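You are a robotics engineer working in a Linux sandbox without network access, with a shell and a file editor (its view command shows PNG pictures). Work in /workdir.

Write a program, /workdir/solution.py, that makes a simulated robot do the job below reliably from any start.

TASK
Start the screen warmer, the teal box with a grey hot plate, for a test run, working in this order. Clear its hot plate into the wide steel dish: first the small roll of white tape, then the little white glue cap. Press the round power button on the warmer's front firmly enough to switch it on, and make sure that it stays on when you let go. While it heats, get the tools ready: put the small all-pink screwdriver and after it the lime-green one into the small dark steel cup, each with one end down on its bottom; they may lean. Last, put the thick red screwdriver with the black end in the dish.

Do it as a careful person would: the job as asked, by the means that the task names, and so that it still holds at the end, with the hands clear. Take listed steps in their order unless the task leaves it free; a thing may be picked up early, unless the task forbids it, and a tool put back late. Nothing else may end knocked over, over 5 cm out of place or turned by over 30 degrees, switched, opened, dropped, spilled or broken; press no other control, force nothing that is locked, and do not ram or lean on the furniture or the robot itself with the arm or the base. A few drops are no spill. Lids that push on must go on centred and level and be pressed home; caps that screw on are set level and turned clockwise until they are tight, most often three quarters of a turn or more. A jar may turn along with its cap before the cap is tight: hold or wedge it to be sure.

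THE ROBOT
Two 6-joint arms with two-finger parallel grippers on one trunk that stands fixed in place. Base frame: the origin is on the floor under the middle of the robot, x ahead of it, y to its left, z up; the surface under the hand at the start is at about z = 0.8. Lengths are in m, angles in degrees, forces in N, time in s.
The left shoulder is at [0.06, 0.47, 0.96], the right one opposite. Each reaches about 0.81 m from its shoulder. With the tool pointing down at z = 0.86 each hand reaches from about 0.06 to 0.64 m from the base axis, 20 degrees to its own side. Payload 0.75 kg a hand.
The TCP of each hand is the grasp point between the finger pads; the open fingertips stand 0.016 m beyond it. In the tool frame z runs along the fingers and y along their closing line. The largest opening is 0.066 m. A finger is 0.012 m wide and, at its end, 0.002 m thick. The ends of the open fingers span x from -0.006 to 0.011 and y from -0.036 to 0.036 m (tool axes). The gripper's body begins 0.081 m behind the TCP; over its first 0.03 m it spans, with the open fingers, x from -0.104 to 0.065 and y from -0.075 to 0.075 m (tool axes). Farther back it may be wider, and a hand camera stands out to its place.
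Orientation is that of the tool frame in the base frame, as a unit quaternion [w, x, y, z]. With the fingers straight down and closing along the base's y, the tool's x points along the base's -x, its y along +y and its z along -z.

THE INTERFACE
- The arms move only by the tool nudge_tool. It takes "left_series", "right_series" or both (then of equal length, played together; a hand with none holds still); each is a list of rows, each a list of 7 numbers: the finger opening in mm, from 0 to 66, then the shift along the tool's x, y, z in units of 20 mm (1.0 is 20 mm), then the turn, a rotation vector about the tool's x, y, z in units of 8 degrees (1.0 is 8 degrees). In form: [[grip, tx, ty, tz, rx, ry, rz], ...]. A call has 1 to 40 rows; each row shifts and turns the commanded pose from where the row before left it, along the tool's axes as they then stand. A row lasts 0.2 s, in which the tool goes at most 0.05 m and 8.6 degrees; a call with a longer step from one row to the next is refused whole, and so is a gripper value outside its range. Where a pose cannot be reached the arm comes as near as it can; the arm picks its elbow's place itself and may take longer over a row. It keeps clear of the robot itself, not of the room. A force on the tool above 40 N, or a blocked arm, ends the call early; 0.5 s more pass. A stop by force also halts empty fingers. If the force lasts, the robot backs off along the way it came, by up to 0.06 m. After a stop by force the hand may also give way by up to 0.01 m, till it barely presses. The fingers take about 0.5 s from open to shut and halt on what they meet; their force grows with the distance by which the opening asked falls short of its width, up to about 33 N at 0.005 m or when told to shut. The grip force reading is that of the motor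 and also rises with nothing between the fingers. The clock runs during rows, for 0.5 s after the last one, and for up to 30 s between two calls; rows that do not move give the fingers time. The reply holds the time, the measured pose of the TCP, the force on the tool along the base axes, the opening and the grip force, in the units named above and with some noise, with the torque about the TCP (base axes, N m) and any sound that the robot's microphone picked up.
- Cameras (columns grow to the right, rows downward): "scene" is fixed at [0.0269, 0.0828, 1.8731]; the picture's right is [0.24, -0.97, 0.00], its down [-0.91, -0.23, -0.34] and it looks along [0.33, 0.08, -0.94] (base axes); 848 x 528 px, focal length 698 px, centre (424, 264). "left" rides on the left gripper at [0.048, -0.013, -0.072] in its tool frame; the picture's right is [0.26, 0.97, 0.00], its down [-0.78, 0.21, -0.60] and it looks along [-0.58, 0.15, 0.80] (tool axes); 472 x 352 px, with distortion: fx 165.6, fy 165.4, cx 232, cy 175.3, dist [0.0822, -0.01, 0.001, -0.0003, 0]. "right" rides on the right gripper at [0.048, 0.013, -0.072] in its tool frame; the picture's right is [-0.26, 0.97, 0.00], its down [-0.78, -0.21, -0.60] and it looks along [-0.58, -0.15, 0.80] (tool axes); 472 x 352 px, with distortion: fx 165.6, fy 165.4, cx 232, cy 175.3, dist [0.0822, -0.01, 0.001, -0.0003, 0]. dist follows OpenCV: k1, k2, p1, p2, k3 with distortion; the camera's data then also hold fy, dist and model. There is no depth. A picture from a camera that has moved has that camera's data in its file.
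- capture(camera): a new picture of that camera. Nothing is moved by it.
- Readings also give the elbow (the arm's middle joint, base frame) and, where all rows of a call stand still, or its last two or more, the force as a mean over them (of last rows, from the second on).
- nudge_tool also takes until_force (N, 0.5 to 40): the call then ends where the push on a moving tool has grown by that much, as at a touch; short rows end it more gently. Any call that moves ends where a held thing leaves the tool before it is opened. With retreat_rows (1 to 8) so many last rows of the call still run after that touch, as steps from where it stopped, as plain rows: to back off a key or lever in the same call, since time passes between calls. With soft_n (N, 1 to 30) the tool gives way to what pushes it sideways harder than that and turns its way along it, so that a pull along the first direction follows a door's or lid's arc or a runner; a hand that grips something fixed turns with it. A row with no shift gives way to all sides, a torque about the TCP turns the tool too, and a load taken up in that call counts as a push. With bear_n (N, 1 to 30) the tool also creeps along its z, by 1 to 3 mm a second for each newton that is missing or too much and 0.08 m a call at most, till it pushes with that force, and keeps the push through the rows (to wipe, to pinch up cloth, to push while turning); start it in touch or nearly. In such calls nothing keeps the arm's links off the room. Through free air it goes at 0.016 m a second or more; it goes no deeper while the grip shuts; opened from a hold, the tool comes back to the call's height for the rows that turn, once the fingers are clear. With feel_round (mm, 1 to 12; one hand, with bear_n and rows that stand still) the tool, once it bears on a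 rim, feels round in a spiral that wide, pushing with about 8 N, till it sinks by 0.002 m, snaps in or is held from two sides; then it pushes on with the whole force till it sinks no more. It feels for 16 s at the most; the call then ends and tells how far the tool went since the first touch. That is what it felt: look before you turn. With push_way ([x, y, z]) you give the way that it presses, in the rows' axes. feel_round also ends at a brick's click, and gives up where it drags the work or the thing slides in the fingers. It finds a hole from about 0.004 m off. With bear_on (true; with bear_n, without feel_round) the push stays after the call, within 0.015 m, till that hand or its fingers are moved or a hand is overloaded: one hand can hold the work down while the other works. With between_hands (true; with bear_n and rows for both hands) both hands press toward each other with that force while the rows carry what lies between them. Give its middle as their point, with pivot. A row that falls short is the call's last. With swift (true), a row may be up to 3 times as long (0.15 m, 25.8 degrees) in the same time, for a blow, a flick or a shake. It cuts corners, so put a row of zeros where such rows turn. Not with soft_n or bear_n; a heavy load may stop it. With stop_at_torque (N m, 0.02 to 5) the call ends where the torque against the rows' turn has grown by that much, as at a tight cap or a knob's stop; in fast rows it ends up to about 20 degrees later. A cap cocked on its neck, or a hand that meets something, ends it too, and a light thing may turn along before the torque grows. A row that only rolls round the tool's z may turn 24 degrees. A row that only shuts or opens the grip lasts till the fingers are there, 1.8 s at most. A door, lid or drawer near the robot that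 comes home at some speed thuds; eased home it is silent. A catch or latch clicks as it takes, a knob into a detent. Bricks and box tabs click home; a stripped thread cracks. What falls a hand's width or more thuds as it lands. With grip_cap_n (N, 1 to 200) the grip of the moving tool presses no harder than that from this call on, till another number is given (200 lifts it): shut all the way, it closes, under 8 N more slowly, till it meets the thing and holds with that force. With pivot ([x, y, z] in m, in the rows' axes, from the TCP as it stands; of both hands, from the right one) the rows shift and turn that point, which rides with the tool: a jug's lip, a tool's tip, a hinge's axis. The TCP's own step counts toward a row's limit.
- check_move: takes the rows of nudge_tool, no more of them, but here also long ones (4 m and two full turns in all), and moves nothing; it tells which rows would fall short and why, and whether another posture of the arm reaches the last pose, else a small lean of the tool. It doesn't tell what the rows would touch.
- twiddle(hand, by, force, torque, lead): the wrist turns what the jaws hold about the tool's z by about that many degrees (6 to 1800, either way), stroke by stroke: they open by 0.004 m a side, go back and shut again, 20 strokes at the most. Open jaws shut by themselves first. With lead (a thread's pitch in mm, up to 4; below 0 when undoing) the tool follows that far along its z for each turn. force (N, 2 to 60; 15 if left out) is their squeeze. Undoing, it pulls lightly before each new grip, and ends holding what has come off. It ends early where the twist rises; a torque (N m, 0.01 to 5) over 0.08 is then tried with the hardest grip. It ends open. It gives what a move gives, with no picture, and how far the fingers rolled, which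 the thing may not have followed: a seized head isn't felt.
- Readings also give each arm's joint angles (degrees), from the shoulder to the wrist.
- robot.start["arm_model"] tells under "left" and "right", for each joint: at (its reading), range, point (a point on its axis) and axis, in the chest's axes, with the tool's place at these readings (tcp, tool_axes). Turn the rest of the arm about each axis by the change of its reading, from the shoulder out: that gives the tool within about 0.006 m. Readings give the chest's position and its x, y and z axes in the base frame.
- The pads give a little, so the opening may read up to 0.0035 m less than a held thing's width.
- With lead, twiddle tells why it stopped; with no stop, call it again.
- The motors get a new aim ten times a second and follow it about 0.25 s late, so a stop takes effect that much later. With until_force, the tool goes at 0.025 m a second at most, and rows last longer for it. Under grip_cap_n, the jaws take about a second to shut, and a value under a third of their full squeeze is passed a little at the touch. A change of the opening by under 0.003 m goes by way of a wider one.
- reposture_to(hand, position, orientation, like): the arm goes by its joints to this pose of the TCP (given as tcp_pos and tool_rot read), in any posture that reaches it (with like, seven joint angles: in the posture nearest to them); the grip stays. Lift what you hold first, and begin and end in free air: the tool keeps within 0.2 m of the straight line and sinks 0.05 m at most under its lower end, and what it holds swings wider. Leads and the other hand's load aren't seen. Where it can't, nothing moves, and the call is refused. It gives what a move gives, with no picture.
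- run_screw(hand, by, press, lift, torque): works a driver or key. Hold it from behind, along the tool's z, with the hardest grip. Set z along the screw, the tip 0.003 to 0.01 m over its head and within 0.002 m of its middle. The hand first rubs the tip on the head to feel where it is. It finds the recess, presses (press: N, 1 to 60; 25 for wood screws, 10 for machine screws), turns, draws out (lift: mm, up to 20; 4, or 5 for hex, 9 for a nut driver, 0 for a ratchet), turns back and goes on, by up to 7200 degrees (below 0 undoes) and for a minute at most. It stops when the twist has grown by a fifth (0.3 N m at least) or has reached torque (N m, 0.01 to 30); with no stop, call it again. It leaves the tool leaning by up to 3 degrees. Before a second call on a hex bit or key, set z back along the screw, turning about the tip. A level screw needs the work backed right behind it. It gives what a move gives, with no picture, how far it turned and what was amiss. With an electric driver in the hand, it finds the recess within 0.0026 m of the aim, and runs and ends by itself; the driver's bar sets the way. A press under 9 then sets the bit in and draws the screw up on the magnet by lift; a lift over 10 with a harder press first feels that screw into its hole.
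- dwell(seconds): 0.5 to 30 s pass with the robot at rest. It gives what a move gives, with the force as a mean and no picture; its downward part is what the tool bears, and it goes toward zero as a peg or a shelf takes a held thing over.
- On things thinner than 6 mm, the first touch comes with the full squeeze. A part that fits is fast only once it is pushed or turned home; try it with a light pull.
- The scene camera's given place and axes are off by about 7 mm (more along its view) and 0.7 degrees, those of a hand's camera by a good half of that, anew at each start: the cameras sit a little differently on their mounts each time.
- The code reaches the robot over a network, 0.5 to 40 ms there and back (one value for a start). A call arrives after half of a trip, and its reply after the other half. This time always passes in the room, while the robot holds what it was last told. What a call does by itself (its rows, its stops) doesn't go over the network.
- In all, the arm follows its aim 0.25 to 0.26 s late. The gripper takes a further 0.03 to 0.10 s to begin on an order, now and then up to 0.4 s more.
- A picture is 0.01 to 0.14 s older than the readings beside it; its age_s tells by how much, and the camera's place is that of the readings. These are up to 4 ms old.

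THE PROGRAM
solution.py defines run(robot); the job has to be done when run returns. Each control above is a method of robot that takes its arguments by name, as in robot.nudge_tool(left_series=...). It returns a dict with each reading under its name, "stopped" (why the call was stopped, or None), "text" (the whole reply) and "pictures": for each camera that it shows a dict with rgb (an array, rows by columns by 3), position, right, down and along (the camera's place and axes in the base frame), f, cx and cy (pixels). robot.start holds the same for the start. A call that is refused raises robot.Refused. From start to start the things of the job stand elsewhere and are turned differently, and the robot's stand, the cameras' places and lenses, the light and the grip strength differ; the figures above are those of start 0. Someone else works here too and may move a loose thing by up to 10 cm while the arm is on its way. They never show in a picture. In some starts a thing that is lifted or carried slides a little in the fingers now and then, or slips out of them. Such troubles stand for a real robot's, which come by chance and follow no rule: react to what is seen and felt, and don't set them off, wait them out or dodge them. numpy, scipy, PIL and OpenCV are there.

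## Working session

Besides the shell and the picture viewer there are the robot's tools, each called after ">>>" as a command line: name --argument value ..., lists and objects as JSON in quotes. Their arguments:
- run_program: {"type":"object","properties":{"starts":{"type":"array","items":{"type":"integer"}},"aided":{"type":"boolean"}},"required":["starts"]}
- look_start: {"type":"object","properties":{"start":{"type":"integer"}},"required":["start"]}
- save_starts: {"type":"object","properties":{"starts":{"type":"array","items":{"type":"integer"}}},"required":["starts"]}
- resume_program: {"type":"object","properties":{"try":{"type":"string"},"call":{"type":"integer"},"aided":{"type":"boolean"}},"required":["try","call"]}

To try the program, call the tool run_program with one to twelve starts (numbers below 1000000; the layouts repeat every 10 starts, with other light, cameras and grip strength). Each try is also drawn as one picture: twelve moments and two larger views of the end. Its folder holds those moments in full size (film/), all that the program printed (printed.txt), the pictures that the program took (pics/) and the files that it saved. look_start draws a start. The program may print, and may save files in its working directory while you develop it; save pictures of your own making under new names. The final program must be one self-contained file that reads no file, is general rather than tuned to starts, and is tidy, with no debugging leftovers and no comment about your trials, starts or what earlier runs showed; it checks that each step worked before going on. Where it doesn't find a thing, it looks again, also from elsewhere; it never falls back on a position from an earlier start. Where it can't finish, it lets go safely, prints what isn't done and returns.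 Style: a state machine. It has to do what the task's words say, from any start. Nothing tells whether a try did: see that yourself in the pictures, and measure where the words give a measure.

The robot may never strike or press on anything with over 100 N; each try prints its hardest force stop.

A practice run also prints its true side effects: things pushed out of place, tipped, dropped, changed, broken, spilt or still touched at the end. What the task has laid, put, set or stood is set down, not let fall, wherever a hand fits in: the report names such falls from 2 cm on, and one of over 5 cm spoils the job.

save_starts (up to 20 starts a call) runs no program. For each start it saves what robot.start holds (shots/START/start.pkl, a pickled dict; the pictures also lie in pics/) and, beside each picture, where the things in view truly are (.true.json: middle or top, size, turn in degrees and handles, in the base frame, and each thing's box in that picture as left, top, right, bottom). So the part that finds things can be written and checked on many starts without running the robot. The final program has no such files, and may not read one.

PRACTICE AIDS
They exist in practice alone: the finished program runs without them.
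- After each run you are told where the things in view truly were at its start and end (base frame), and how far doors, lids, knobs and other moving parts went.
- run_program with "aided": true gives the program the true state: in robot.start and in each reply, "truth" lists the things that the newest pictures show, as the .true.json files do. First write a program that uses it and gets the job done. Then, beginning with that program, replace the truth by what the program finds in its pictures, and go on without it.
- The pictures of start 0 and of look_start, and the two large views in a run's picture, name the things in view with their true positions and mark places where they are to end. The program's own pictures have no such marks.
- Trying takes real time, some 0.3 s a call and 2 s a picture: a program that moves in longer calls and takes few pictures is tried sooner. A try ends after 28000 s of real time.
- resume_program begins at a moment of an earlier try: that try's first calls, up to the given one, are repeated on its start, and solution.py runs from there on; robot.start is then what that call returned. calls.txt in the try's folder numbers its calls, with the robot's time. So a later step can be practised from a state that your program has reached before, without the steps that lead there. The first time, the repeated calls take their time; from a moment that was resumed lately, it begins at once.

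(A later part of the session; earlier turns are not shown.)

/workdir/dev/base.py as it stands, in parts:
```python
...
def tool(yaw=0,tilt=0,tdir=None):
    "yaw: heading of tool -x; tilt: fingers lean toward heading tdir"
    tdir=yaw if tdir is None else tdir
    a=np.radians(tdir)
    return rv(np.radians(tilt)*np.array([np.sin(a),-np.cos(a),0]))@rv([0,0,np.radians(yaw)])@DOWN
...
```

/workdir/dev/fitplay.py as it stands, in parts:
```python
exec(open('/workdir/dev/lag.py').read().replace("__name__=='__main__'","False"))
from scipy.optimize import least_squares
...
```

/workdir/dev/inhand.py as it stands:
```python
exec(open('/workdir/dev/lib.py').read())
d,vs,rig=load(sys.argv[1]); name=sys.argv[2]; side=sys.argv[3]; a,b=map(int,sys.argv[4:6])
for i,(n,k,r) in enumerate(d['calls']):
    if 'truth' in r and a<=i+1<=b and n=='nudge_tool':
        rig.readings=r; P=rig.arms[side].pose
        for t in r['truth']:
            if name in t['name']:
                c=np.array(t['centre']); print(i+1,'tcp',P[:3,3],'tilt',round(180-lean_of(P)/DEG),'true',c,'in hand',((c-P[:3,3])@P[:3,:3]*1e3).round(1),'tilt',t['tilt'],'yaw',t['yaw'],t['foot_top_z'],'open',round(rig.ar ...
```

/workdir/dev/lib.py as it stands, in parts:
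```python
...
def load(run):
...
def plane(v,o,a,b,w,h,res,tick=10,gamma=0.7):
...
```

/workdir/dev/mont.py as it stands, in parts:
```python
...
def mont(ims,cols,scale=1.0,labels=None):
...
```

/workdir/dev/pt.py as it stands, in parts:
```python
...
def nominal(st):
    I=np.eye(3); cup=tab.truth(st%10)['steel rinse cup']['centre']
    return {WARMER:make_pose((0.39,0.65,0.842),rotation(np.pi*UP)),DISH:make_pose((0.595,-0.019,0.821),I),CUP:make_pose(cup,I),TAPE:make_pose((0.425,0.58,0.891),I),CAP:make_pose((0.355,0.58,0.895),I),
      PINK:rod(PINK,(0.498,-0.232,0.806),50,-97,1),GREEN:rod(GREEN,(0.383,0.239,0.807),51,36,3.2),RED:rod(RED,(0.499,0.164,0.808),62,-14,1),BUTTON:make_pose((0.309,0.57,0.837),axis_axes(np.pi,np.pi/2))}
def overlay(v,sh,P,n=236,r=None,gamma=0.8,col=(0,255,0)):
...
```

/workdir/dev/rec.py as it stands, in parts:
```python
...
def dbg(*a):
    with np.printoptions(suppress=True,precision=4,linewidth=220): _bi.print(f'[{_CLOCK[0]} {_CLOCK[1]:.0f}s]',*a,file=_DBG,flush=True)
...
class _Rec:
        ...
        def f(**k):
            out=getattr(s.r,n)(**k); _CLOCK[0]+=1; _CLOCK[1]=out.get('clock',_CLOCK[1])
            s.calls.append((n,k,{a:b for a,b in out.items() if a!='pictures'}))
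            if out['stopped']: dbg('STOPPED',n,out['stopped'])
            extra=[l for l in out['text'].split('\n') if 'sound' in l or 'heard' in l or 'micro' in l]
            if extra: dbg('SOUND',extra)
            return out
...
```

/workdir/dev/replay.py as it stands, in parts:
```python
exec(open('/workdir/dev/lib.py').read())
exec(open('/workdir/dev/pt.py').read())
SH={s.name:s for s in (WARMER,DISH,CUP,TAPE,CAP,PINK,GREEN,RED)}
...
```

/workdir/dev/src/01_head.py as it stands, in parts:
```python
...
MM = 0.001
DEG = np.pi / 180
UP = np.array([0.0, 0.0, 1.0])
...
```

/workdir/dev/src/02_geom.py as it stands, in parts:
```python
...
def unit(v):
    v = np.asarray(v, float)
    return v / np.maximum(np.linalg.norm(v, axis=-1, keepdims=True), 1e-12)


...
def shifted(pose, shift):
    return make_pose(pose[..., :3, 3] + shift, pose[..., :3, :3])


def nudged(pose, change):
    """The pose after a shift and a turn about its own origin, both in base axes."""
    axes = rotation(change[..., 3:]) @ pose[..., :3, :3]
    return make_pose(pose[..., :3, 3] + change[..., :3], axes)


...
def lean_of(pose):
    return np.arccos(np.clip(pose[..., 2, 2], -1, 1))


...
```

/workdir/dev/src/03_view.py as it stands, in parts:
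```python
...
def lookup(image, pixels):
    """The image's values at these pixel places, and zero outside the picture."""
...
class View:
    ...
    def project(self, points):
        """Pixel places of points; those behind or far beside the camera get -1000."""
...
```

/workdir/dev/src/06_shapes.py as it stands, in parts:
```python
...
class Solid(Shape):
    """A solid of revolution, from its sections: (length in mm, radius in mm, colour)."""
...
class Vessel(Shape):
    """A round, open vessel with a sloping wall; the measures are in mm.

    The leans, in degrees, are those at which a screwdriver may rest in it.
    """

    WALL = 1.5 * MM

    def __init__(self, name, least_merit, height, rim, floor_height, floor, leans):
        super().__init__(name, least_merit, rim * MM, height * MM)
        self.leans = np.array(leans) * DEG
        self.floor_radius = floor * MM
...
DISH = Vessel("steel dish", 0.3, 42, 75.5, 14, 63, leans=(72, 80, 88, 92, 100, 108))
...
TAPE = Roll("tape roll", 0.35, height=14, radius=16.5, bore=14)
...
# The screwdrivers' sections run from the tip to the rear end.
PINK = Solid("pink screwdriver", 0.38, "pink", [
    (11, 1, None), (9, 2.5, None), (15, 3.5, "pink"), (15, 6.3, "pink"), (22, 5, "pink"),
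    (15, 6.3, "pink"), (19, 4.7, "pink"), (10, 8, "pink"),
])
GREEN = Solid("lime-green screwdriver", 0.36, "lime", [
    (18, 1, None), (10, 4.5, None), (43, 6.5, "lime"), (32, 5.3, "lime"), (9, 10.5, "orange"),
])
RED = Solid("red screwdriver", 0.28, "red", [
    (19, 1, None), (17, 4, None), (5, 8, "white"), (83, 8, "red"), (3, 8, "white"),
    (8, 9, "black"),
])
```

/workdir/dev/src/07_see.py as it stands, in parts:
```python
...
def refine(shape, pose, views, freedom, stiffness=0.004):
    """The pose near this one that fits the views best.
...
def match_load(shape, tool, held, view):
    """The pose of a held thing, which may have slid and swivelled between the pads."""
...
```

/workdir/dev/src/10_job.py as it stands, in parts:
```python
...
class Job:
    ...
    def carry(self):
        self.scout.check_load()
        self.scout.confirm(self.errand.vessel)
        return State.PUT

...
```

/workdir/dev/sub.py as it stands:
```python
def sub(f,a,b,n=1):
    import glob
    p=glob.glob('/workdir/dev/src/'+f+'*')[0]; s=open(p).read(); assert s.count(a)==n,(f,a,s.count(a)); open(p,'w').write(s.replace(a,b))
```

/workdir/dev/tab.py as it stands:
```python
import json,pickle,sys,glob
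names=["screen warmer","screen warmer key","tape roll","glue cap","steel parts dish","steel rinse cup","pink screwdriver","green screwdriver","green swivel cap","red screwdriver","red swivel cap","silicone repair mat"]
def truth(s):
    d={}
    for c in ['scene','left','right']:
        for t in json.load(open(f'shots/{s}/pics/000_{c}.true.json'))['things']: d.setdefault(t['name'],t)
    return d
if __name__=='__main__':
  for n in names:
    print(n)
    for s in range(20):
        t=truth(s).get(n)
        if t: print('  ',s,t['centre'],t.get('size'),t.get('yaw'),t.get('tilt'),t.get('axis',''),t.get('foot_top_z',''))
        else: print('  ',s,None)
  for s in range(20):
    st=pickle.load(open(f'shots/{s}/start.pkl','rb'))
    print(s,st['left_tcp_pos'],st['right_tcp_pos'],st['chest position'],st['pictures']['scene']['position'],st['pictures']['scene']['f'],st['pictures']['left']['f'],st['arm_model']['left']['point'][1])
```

```bash
cd /workdir && python3 dev/inhand.py 013_start8 'pink screw' right 158 182 | cut -c1-170; python3 dev/inhand.py 013_start8 'green' left 208 225 | grep -v swiv | cut -c1-170
```

```text
158 tcp [ 0.4987 -0.217   0.8197] tilt 1 true [ 0.498 -0.232  0.806] in hand [-15.2   1.3  13.4] tilt 91 yaw 84.0 [0.799, 0.813] open 27.9 []
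159 tcp [ 0.4986 -0.2168  0.8198] tilt 1 true [ 0.498 -0.232  0.806] in hand [-15.3   1.4  13.5] tilt 91 yaw 84.0 [0.799, 0.813] open 27.7 []
160 tcp [ 0.4994 -0.2155  0.8198] tilt 1 true [ 0.499 -0.231  0.806] in hand [-15.7   1.6  13.5] tilt 91 yaw 76.0 [0.799, 0.813] open 10.7 []
161 tcp [ 0.4982 -0.2164  0.8432] tilt 1 true [ 0.498 -0.232  0.829] in hand [-15.6   2.1  14. ] tilt 91 yaw 112.0 [0.823, 0.836] open 10.7 []
163 tcp [0.3366 0.0518 0.8937] tilt 33 true [0.338 0.045 0.873] in hand [-17.   -0.   13.7] tilt 123 yaw 99.0 [0.84, 0.906] open 10.7 []
166 tcp [0.4142 0.1144 0.933 ] tilt 48 true [0.407 0.132 0.917] in hand [-20.6  -2.3  13.8] tilt 114 yaw 35.0 [0.888, 0.945] open 10.7 []
167 tcp [0.4144 0.1446 0.9361] tilt 58 true [0.415 0.148 0.913] in hand [-18.3  -2.5  14.4] tilt 148 yaw 36.0 [0.867, 0.96] open 10.7 []
169 tcp [0.4154 0.148  0.9408] tilt 58 true [0.416 0.151 0.918] in hand [-18.1  -2.1  14. ] tilt 148 yaw 37.0 [0.872, 0.964] open 10.7 []
171 tcp [0.4175 0.1478 0.9408] tilt 58 true [0.418 0.151 0.918] in hand [-18.2  -2.3  14. ] tilt 149 yaw 36.0 [0.872, 0.964] open 10.7 []
174 tcp [0.4115 0.1407 0.908 ] tilt 58 true [0.412 0.144 0.885] in hand [-18.2  -2.2  14.2] tilt 148 yaw 36.0 [0.839, 0.932] open 10.7 []
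175 tcp [0.4112 0.1416 0.9109] tilt 58 true [0.412 0.145 0.888] in hand [-18.   -2.3  14.4] tilt 148 yaw 36.0 [0.842, 0.934] open 10.7 []
176 tcp [0.4058 0.1379 0.8907] tilt 58 true [0.406 0.141 0.868] in hand [-18.3  -2.1  13.6] tilt 149 yaw 36.0 [0.822, 0.915] open 10.7 []
177 tcp [0.4035 0.1373 0.8852] tilt 58 true [0.404 0.141 0.863] in hand [-17.5  -2.5  14. ] tilt 148 yaw 37.0 [0.816, 0.909] open 10.7 []
178 tcp [0.4013 0.1345 0.8705] tilt 59 true [0.402 0.138 0.848] in hand [-17.9  -2.4  13.9] tilt 149 yaw 36.0 [0.802, 0.895] open 10.7 []
179 tcp [0.4008 0.1343 0.8701] tilt 58 true [0.401 0.137 0.848] in hand [-17.9  -2.   13. ] tilt 148 yaw 36.0 [0.802, 0.894] open 10.7 []
180 tcp [0.4003 0.134  0.8692] tilt 58 true [0.393 0.132 0.842] in hand [-26.8  -2.5   8.4] tilt 138 yaw 33.0 [0.8, 0.884] open 20.8 []
181 tcp [0.3686 0.1115 0.8947] tilt 58 true [0.393 0.132 0.842] in hand [-27.7  -2.   55. ] tilt 138 yaw 33.0 [0.8, 0.884] open 20.8 []
182 tcp [0.3176 0.1011 0.8875] tilt 40 true [0.393 0.132 0.842] in hand [ 31.9 -14.3  86.5] tilt 138 yaw 33.0 [0.8, 0.884] open 20.8 []
208 tcp [0.3531 0.2147 0.8183] tilt 45 true [0.383 0.239 0.807] in hand [-19.4   2.2  35.1] tilt 93 yaw -144.0 [0.798, 0.816] open 25.8 []Traceback (most recent call last):
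  File "/workdir/dev/inhand.py", line 8, in <module>
    c=np.array(t['centre']); print(i+1,'tcp',P[:3,3],'tilt',round(180-lean_of(P)/DEG),'true',c,'in hand',((c-P[:3,3])@P[:3,:3]*1e3).round(1),'tilt',t['tilt'],'yaw',t['yaw'],t['foot_top_z'],'open',round(rig.arms[side].opening*1e3,1),[x['centre'][:2] for x in r['truth'] if len(sys.argv)>6 and sys.argv[6] in x['name']])
                                                                                                                                                    ~^^^^^^^^
KeyError: 'tilt'
```

```bash
cd /workdir && cat > dev/t5.py <<'E'
# in-hand estimates against the truth (aided runs)
exec(open('/workdir/dev/replay.py').read())
TN={PINK.name:'pink screwdriver',GREEN.name:'green',RED.name:'red'}
OFF={PINK.name:0.008,GREEN.name:0.005,RED.name:0.0055}
def cases(run):
    d,vs,rig=load(run); L=open(glob.glob(f'/workdir/runs/{run}*/dbg.txt')[0]).read().split('\n'); out=[]
    for l in L:
        if '] load ' not in l: continue
        i=int(l.split()[-1]); name=[n for n in TN if n in l]
        if not name: continue
        name=name[0]; v=vs[i]; pose,q=[(p,q) for n,p,q,ix in d['stash'] if n==name and ix==[i]][0]
        T=[t for t in d['calls'][v.call-1][2].get('truth',[]) if TN[name] in t['name'] and 'screwdriver' in t['name'] and 'tilt' in t]
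        if not T: continue
        rig.readings=v.readings; tool=rig.arms[v.camera].pose
        ch=np.array(l[l.index('[',5)+1:l.rindex(']')].split(),float)*([MM]*3+[DEG]*3)
        before=tool@nudged(np.linalg.inv(tool)@pose,-ch)
        out.append(dict(run=run,i=i,name=name,v=v,tool=tool,pose=pose,before=before,q=q,t=T[0],open=rig.arms[v.camera].opening))
    return out
def err(c,P):
    lean=lean_of(P)/DEG; tl=180-c['t']['tilt']
    e=(P[:3,3]-P[:3,2]*OFF[c['name']]-c['t']['centre'])@c['tool'][:3,:3]*1e3
    return lean-tl,e
if __name__=='__main__':
  for run in sys.argv[1:]:
    s=run[:3]+run[9:]; last=None
    for c in cases(run):
        a,e=err(c,c['pose']); b,f=err(c,c['before'])
        if c['name']!=last: s+=f"\n   {c['name'][:4]} prior {b:.0f} {f.round().astype(int)} ->"
        last=c['name']; s+=f" {a:.0f} {e.round().astype(int)} q{c['q']:.2f};"
    print(s)
E
python3 dev/t5.py 010_start2 010_start3 010_start4 010_start5 013_start6 013_start7 013_start8 013_start9 013_start13
```

```text
0102
   pink prior 3 [-5 -1  0] -> 10 [-7 -1  0] q0.51; 11 [-6  0 -5] q0.57;
   lime prior -1 [ 0 -2 -1] -> -1 [-1 -1 -2] q0.21; 4 [-4  2 -2] q0.23;
   red  prior -1 [ 2 -2  0] -> 4 [-1 -1 -2] q0.54; 4 [2 3 0] q0.49;
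0103
   pink prior 2 [ 5 -2 -2] -> -3 [ 5 -1  0] q0.66; -1 [-2 -4  3] q0.62; -2 [-2 -4  4] q0.60;
   lime prior 0 [-1  5  0] -> -2 [-2  6  0] q0.61; -7 [-5 -5 -3] q0.61; -8 [-5 -4 -3] q0.61;
   red  prior -3 [-1 -3 -1] -> 3 [-2 -3 -2] q0.62; 1 [4 4 5] q0.52;
0104
   pink prior 3 [ 3  1 -2] -> -3 [ 3  0 -2] q0.63; -2 [ 2 -3  1] q0.64;
   lime prior -0 [-3  4  0] -> 4 [-3  4 -3] q0.61; -2 [-10   4  -4] q0.61; -4 [-10   4  -3] q0.63;
   red  prior -2 [ 2 -2  2] -> -3 [ 1 -2  1] q0.28; -1 [ 1 -2  2] q0.26;
0105
   pink prior 3 [-6 -2 -2] -> 9 [-8 -2  0] q0.50; 10 [-8  0 -3] q0.52;
   lime prior 0 [-6  0  0] -> -6 [-5  1 -3] q0.62; -9 [-5  0 -2] q0.59;
   red  prior -1 [ 2  0 -1] -> -2 [3 0 0] q0.46; -2 [1 0 2] q0.43;
0136
   pink prior 2 [ 3 -5 -1] -> -2 [ 0 -6 -1] q0.66; -3 [ 0 -1  4] q0.57;
0137
   pink prior 2 [-6 -1 -1] -> 11 [-9 -1 -1] q0.53; 8 [-8 -2 -1] q0.56;
   lime prior -1 [-5  1 -3] -> -7 [-5  2 -4] q0.61; -5 [-8 -1 -2] q0.61; -4 [-8 -1 -2] q0.59;
   red  prior -2 [ 4 -2 -3] -> -0 [ 3 -3 -5] q0.29; 2 [ 2 -3 -7] q0.29;
0138
   pink prior 2 [-9 -2 -2] -> 11 [-10  -2  -2] q0.53; 12 [-7  2 -4] q0.58; 14 [-7  1 -4] q0.58; 14 [-7  1 -3] q0.58;
   lime prior -2 [-1 -2  4] -> 1 [-3 -2  1] q0.23; -1 [1 0 1] q0.21; -8 [-3  1 -3] q0.62; -11 [-3  1 -1] q0.65;
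   red  prior -1 [-1  2  2] -> -8 [-6  2  2] q0.32; -10 [-8  3  6] q0.32; -12 [-11   4   8] q0.32;
0139
   pink prior 2 [-5  1  2] -> 12 [-8  2  1] q0.47; 10 [-9 -1 -3] q0.50;
   lime prior -0 [-5 -4  3] -> -4 [-6 -2  0] q0.61; 2 [-2  4  2] q0.55; 3 [-3  3  0] q0.60;
   red  prior -1 [-5 -4  5] -> -4 [-9 -3  5] q0.30; -1 [-8 -5 -2] q0.33; -1 [-7 -5 -2] q0.34;
01313
   pink prior 3 [ 8 -2 -1] -> -1 [ 6 -1  3] q0.61; -1 [ 2 -5  4] q0.62;
   lime prior 0 [-5  5 -1] -> -5 [-2  5  0] q0.67; -6 [-3 -5 -4] q0.65;
   red  prior -1 [2 3 1] -> 3 [ 0  4 -1] q0.44; 1 [-5 -3  4] q0.41;
```

```bash
cd /workdir && cat > /tmp/a.py <<'E'
exec(open('/workdir/dev/replay.py').read())
E={}
for run in sorted(glob.glob('/workdir/runs/01[03]_*')):
    d=pickle.load(open(run+'/log.pkl','rb')); N=nominal(int(run.split('start')[1]))
    for sh in (DISH,PINK,GREEN,RED,TAPE):
        L=[(p,i) for n,p,q,i in d['stash'] if n==sh.name and p is not None and q>0.3 and len(i)>1]
        for k,(p,i) in enumerate(L[:2]):
            e=p[:3,3]-N[sh][:3,3]
            if sh.slender: a=N[sh][:3,2]; e=np.array([e@a,e@np.cross(UP,a),e[2]])
            if np.linalg.norm(e)<0.03: E.setdefault((sh.name,k),[]).append(e*1e3)
for k,v in E.items(): print(k,len(v),np.mean(v,0).round(1),np.std(v,0).round(1))
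d,vs,rig=load('013_start8')
ims=[]
for sh,ix in((PINK,[52,53,55,56]),(GREEN,[68,69,71,72])):
    for i in ix:
        p=[p for n,p,q,j in d['stash'] if n==sh.name and i in j][0]; ims.append(overlay(vs[i],sh,p,n=400,r=0.072))
wr('a',mont(ims,4))
E
python3 /tmp/a.py
```

```text
('steel dish', 0) 9 [ 1.1 -1.  -0.5] [2.4 2.5 1.1]
('steel dish', 1) 9 [ 0.6 -0.9 -0.3] [2.2 2.8 1.3]
('pink screwdriver', 0) 9 [-5.9 -0.8  1.7] [1.8 2.6 1.1]
('pink screwdriver', 1) 9 [-5.2 -0.6  0.9] [1.7 2.6 1.1]
('lime-green screwdriver', 0) 9 [2.3 1.5 0.9] [2.1 2.4 1.1]
('lime-green screwdriver', 1) 9 [ 2.6  2.1 -1.1] [2.1 2.4 1.8]
('red screwdriver', 0) 9 [ 0.6  0.6 -0. ] [2.6 2.1 1.2]
('red screwdriver', 1) 8 [0.4 1.2 0.2] [2.8 1.5 1.7]
('tape roll', 0) 9 [ 2.2 -0.5  0.6] [3.9 3.2 1.3]
('tape roll', 1) 9 [ 2.3 -0.5  0.4] [3.7 3.2 1.7]
```

View /workdir/view/a.png

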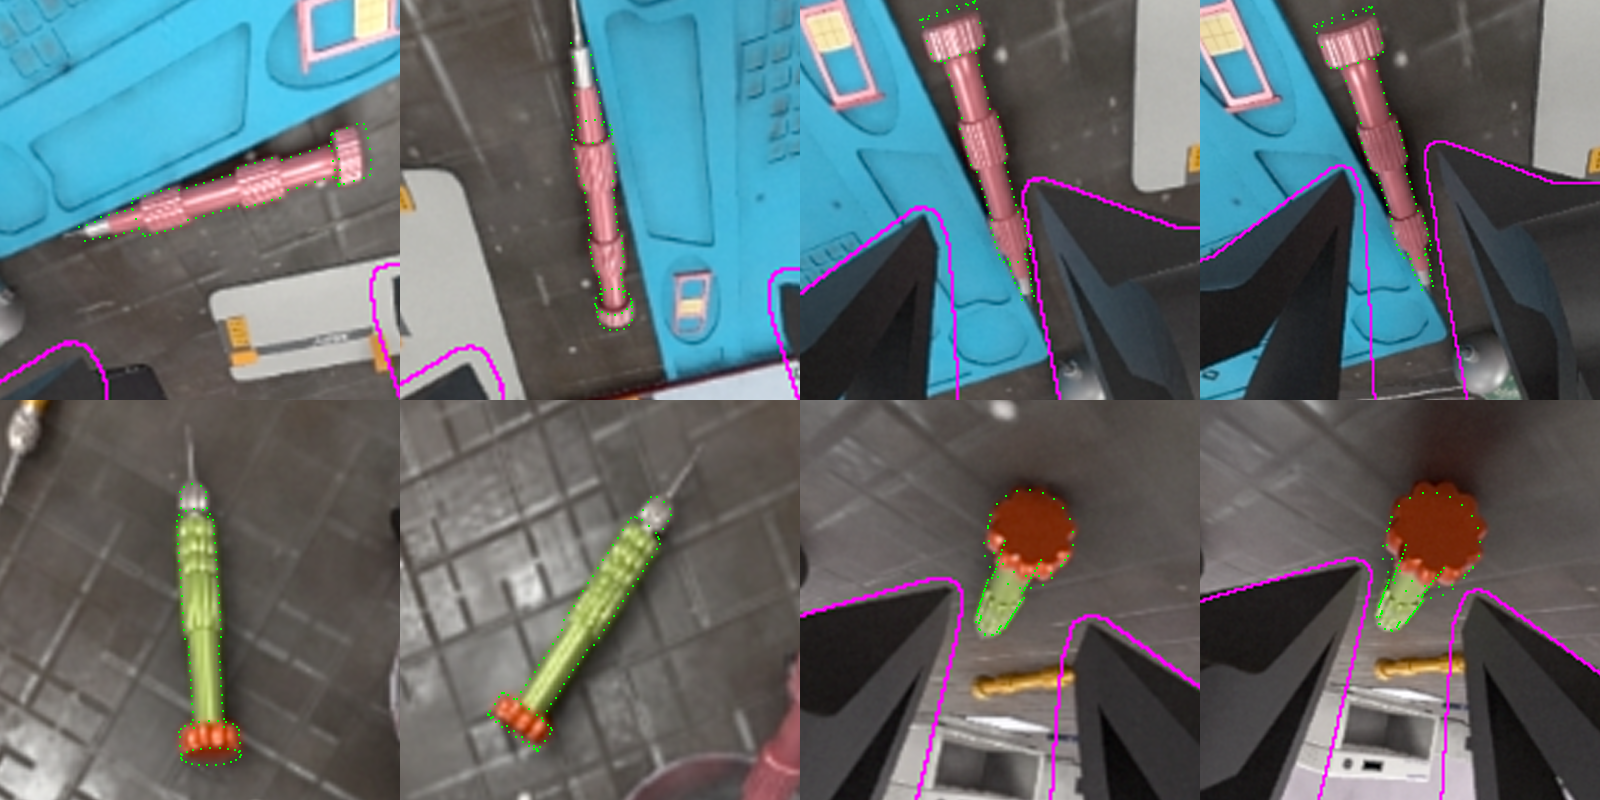

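```bash
cd /workdir && cat > /tmp/a.py <<'E'
exec(open('/workdir/dev/replay.py').read())
rows={PINK:[],GREEN:[],RED:[]}
for run in ['010_start2','010_start3','010_start4','010_start5','013_start7','013_start9','013_start13','013_start8']:
    d,vs,rig=load(run)
    for sh in rows:
        L=[(p,i) for n,p,q,i in d['stash'] if n==sh.name and p is not None and q>0.3 and len(i)>1 and p[2,3]<0.815]
        p0=L[0][0]
        for p,ix in L[:3]:
          for i in ix:
            v=vs[i]
            if v.camera=='scene': continue
            ray=p[:3,3]-v.position; dist=np.linalg.norm(ray); c=abs(ray@p[:3,2])/dist
            ends=v.project(carry(p,sh.spine)); ok=lookup(v.clear,ends).min()>0.9
            if ok and dist<0.27:
                b=unit(np.cross(ray,p[:3,2])); rows[sh].append((c+dist*2,run,i,v,p,b))
out=[]
for sh in rows:
    R=sorted(rows[sh],key=lambda r:r[0]); seen=set(); n=0
    for c,run,i,v,p,b in R:
        if run in seen: continue
        seen.add(run); n+=1
        im=plane(v,p[:3,3],p[:3,2],b,0.16,0.03,0.0001,tick=0,gamma=0.75)
        for k in range(-7,8):
            cv2.line(im,(800+100*k,0),(800+100*k,22),(255,255,0),1); cv2.putText(im,str(10*k),(803+100*k,18),0,0.5,(255,255,0),1)
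        for e,r0,r1 in zip(sh.ends,np.r_[0,sh.radii],np.r_[sh.radii,0]):
            r=max(r0,r1)*1e4; x=int(800+e*1e4)
            for s in (-1,1): cv2.line(im,(x,int(150+s*r)),(x,int(150+s*(r+15))),(0,255,0),1)
        out.append(im[:290]); print(sh.name,run,i,round(c,2))
        if n==2: break
wr('a',np.vstack(out))
E
python3 /tmp/a.py
```

```text
pink screwdriver 013_start13 52 0.48
pink screwdriver 010_start2 59 0.49
lime-green screwdriver 010_start4 73 0.75
lime-green screwdriver 010_start5 69 0.77
red screwdriver 013_start9 88 0.54
red screwdriver 013_start13 80 0.55
```

View /workdir/view/a.png

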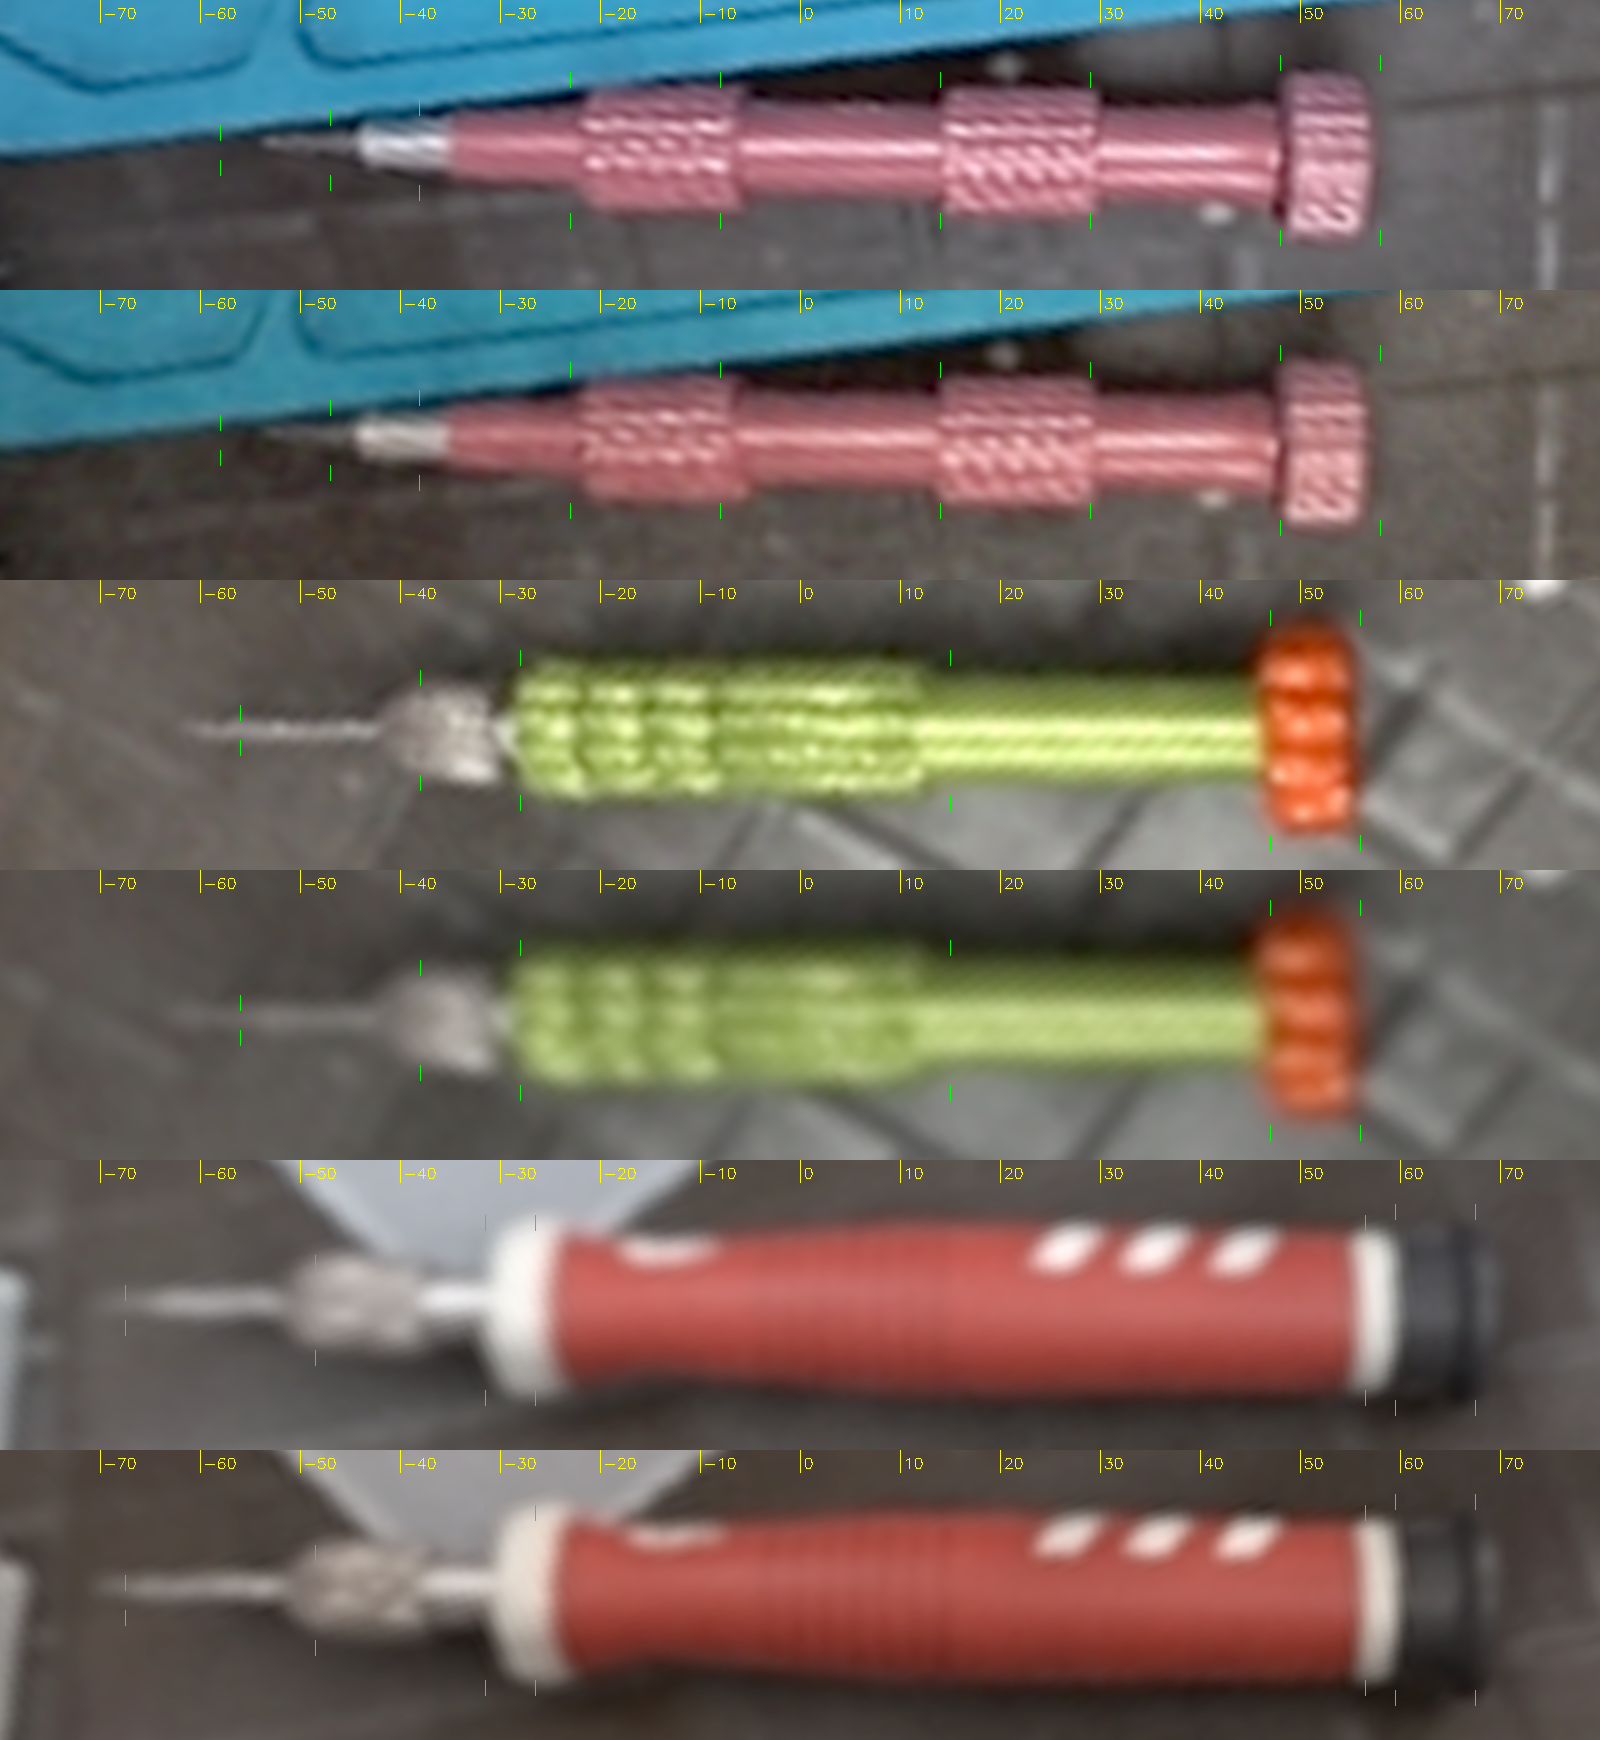

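```bash
cd /workdir && cat > /tmp/e.py <<'E'
exec(open('/workdir/dev/sub.py').read())
s=open('/workdir/dev/src/06_shapes.py').read(); i=s.index('PINK = Solid(')
s=s[:i]+'''PINK = Solid("pink screwdriver", 0.38, "pink", [
    (9.5, 1, None), (9, 2.2, None), (13, 3.6, "pink"), (16, 6.2, "pink"), (20.5, 4.7, "pink"),
    (15.5, 6.2, "pink"), (18.5, 4.7, "pink"), (8.5, 8, "pink"),
])
GREEN = Solid("lime-green screwdriver", 0.36, "lime", [
    (20, 1, None), (13.5, 4.5, None), (40.5, 6.7, "lime"), (34, 5.3, "lime"), (9.5, 10.3, "orange"),
])
RED = Solid("red screwdriver", 0.28, "red", [
    (18.5, 1.3, None), (13, 4.6, None), (7, 2.2, None), (6, 8.4, "white"), (20, 7.2, "red"),
    (60.5, 8.4, "red"), (4, 8.2, "white"), (9, 8.7, "black"),
])

'''
open('/workdir/dev/src/06_shapes.py','w').write(s)
s=open('/workdir/dev/pt.py').read().replace('0.806),50,-97','0.806),51,-97').replace('0.807),51,36','0.807),54.5,36').replace('0.808),62,-14','0.808),63.5,-14'); open('/workdir/dev/pt.py','w').write(s)
E
python3 /tmp/e.py
cat > /tmp/a.py <<'E'
exec(open('/workdir/dev/t5.py').read().split("if __name__")[0])
MV={PINK.name:1.6,GREEN.name:-3.25,RED.name:-0.5}
OFF={PINK.name:0.0042,GREEN.name:0.00425,RED.name:0.0055}
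for run in '010_start2 010_start3 010_start4 010_start5 013_start6 013_start7 013_start8 013_start9 013_start13'.split():
    s=run[:3]+run[9:]; last=None
    for c in cases(run):
        sh=SH[c['name']]; tool=c['tool']
        if c['name']!=last:
            held=np.linalg.inv(tool)@shifted(c['before'],c['before'][:3,2]*MV[c['name']]*MM); s+=f"\n   {c['name'][:4]}"; n=0
        last=c['name']; n+=1
        if n>2: continue
        P=tool@held; b,f=err(c,P)
        fr=np.zeros((5,6)); fr[:3,:3]=tool[:3,:3].T*[[1*MM],[1*MM],[1*MM]]; fr[3:,3:]=tool[:3,1:3].T*[[1*DEG],[1*DEG]]
        p1,q1=refine(sh,P,[c['v']],fr,stiffness=0.01)
        p2,q2=match_load(sh,tool,held,c['v']); a,e=err(c,p2)
        s+=f" | {b:.0f} {f.round().astype(int)} q{q1:.2f} -> {a:.0f} {e.round().astype(int)} q{q2:.2f}"
    print(s)
E
python3 /tmp/a.py
```

```text
0102
   pink | 3 [ 0 -1  0] q0.50 -> 7 [-1 -1  1] q0.54 | 7 [ 1  1 -5] q0.52 -> 7 [ 0  1 -6] q0.53
   lime | -1 [-2 -2  0] q0.19 -> 2 [-3 -2  1] q0.20 | -1 [-2  2  0] q0.18 -> 3 [-4  2  0] q0.22
   red  | -1 [ 2 -2  0] q0.48 -> 5 [ 0 -1 -1] q0.55 | -1 [3 3 3] q0.49 -> -1 [0 3 2] q0.54
0103
   pink | 2 [-1 -2 -2] q0.66 -> -3 [ 0 -2  2] q0.68 | 9 [-7 -6 -6] q0.51 -> 4 [-6 -4  1] q0.60
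   lime | 0 [1 5 2] q0.60 -> -3 [0 6 3] q0.62 | -0 [-3 -6  1] q0.57 -> -6 [-4 -5 -1] q0.60
   red  | -3 [-1 -3 -1] q0.56 -> 4 [-4 -2  0] q0.62 | -2 [5 4 6] q0.48 -> 1 [5 4 8] q0.50
0104
   pink | 3 [-2  1 -2] q0.65 -> 0 [-1  0 -3] q0.66 | 3 [-2 -2 -2] q0.64 -> 0 [-2 -3 -2] q0.63
   lime | -0 [-1  4  1] q0.62 -> -2 [-2  4 -1] q0.62 | -1 [-3  2  0] q0.61 -> -3 [-3  3 -1] q0.62
   red  | -2 [ 1 -2  2] q0.21 -> -4 [ 0 -2  6] q0.25 | -2 [ 2 -2  2] q0.20 -> -6 [ 3 -2  2] q0.24
0105
   pink | 3 [-1 -2 -2] q0.48 -> 12 [-4 -2 -1] q0.53 | 2 [-1  0 -4] q0.44 -> 7 [-1  0 -6] q0.47
   lime | 0 [-4  0  1] q0.65 -> -3 [-3  1  0] q0.64 | 0 [-3  0  0] q0.59 -> -3 [-3  0 -1] q0.60
   red  | -1 [ 1  0 -1] q0.37 -> -3 [1 0 1] q0.39 | -0 [-1 -1 -1] q0.32 -> -0 [-1 -1  3] q0.38
0136
   pink | 2 [-2 -5 -1] q0.66 -> -2 [-4 -6 -2] q0.69 | 2 [0 0 1] q0.53 -> 1 [-4 -1  3] q0.60
0137
   pink | 2 [-1 -1 -1] q0.51 -> 10 [-4 -1  1] q0.56 | 2 [-2 -1 -3] q0.51 -> 6 [-2 -1 -2] q0.53
   lime | -1 [-3  1 -2] q0.58 -> -2 [-5  1 -3] q0.60 | 4 [-1 -2 -3] q0.48 -> -2 [-5 -2 -1] q0.59
   red  | -2 [ 4 -2 -2] q0.22 -> -3 [ 4 -3 -1] q0.23 | -0 [ 3 -2 -3] q0.22 -> -2 [ 3 -2 -5] q0.24
0138
   pink | 2 [-3 -2 -2] q0.52 -> 9 [-4 -2 -1] q0.55 | 2 [-1  2 -2] q0.54 -> 5 [ 0  2 -2] q0.58
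   lime | -2 [-2 -2  6] q0.19 -> -0 [-3 -3  3] q0.22 | -2 [0 0 5] q0.19 -> -1 [0 0 2] q0.21
   red  | -1 [0 2 2] q0.30 -> -5 [-3  2  1] q0.34 | -0 [-3  3  3] q0.21 -> -5 [-6  3  2] q0.29
0139
   pink | 2 [0 1 2] q0.47 -> 2 [-1  2  7] q0.51 | 3 [-3 -1 -4] q0.46 -> 3 [-3 -1  0] q0.49
   lime | -0 [-2 -4  4] q0.61 -> -4 [-4 -2  2] q0.63 | 0 [0 4 4] q0.61 -> 5 [0 4 3] q0.63
   red  | -1 [-5 -4  5] q0.31 -> -2 [-7 -3  2] q0.33 | -1 [-2 -5  0] q0.26 -> -0 [-6 -5 -3] q0.33
01313
   pink | 3 [ 3 -2 -1] q0.61 -> 2 [ 1 -2  6] q0.60 | 3 [-2 -6  0] q0.59 -> 2 [-2 -5  5] q0.59
   lime | 0 [-3  5  1] q0.67 -> -1 [-2  5  1] q0.68 | 0 [-5 -5  0] q0.60 -> -5 [-3 -5 -2] q0.62
   red  | -1 [2 3 1] q0.39 -> 2 [ 1  3 -1] q0.45 | -1 [-3 -4  7] q0.30 -> 7 [ 3 -3  6] q0.23
```

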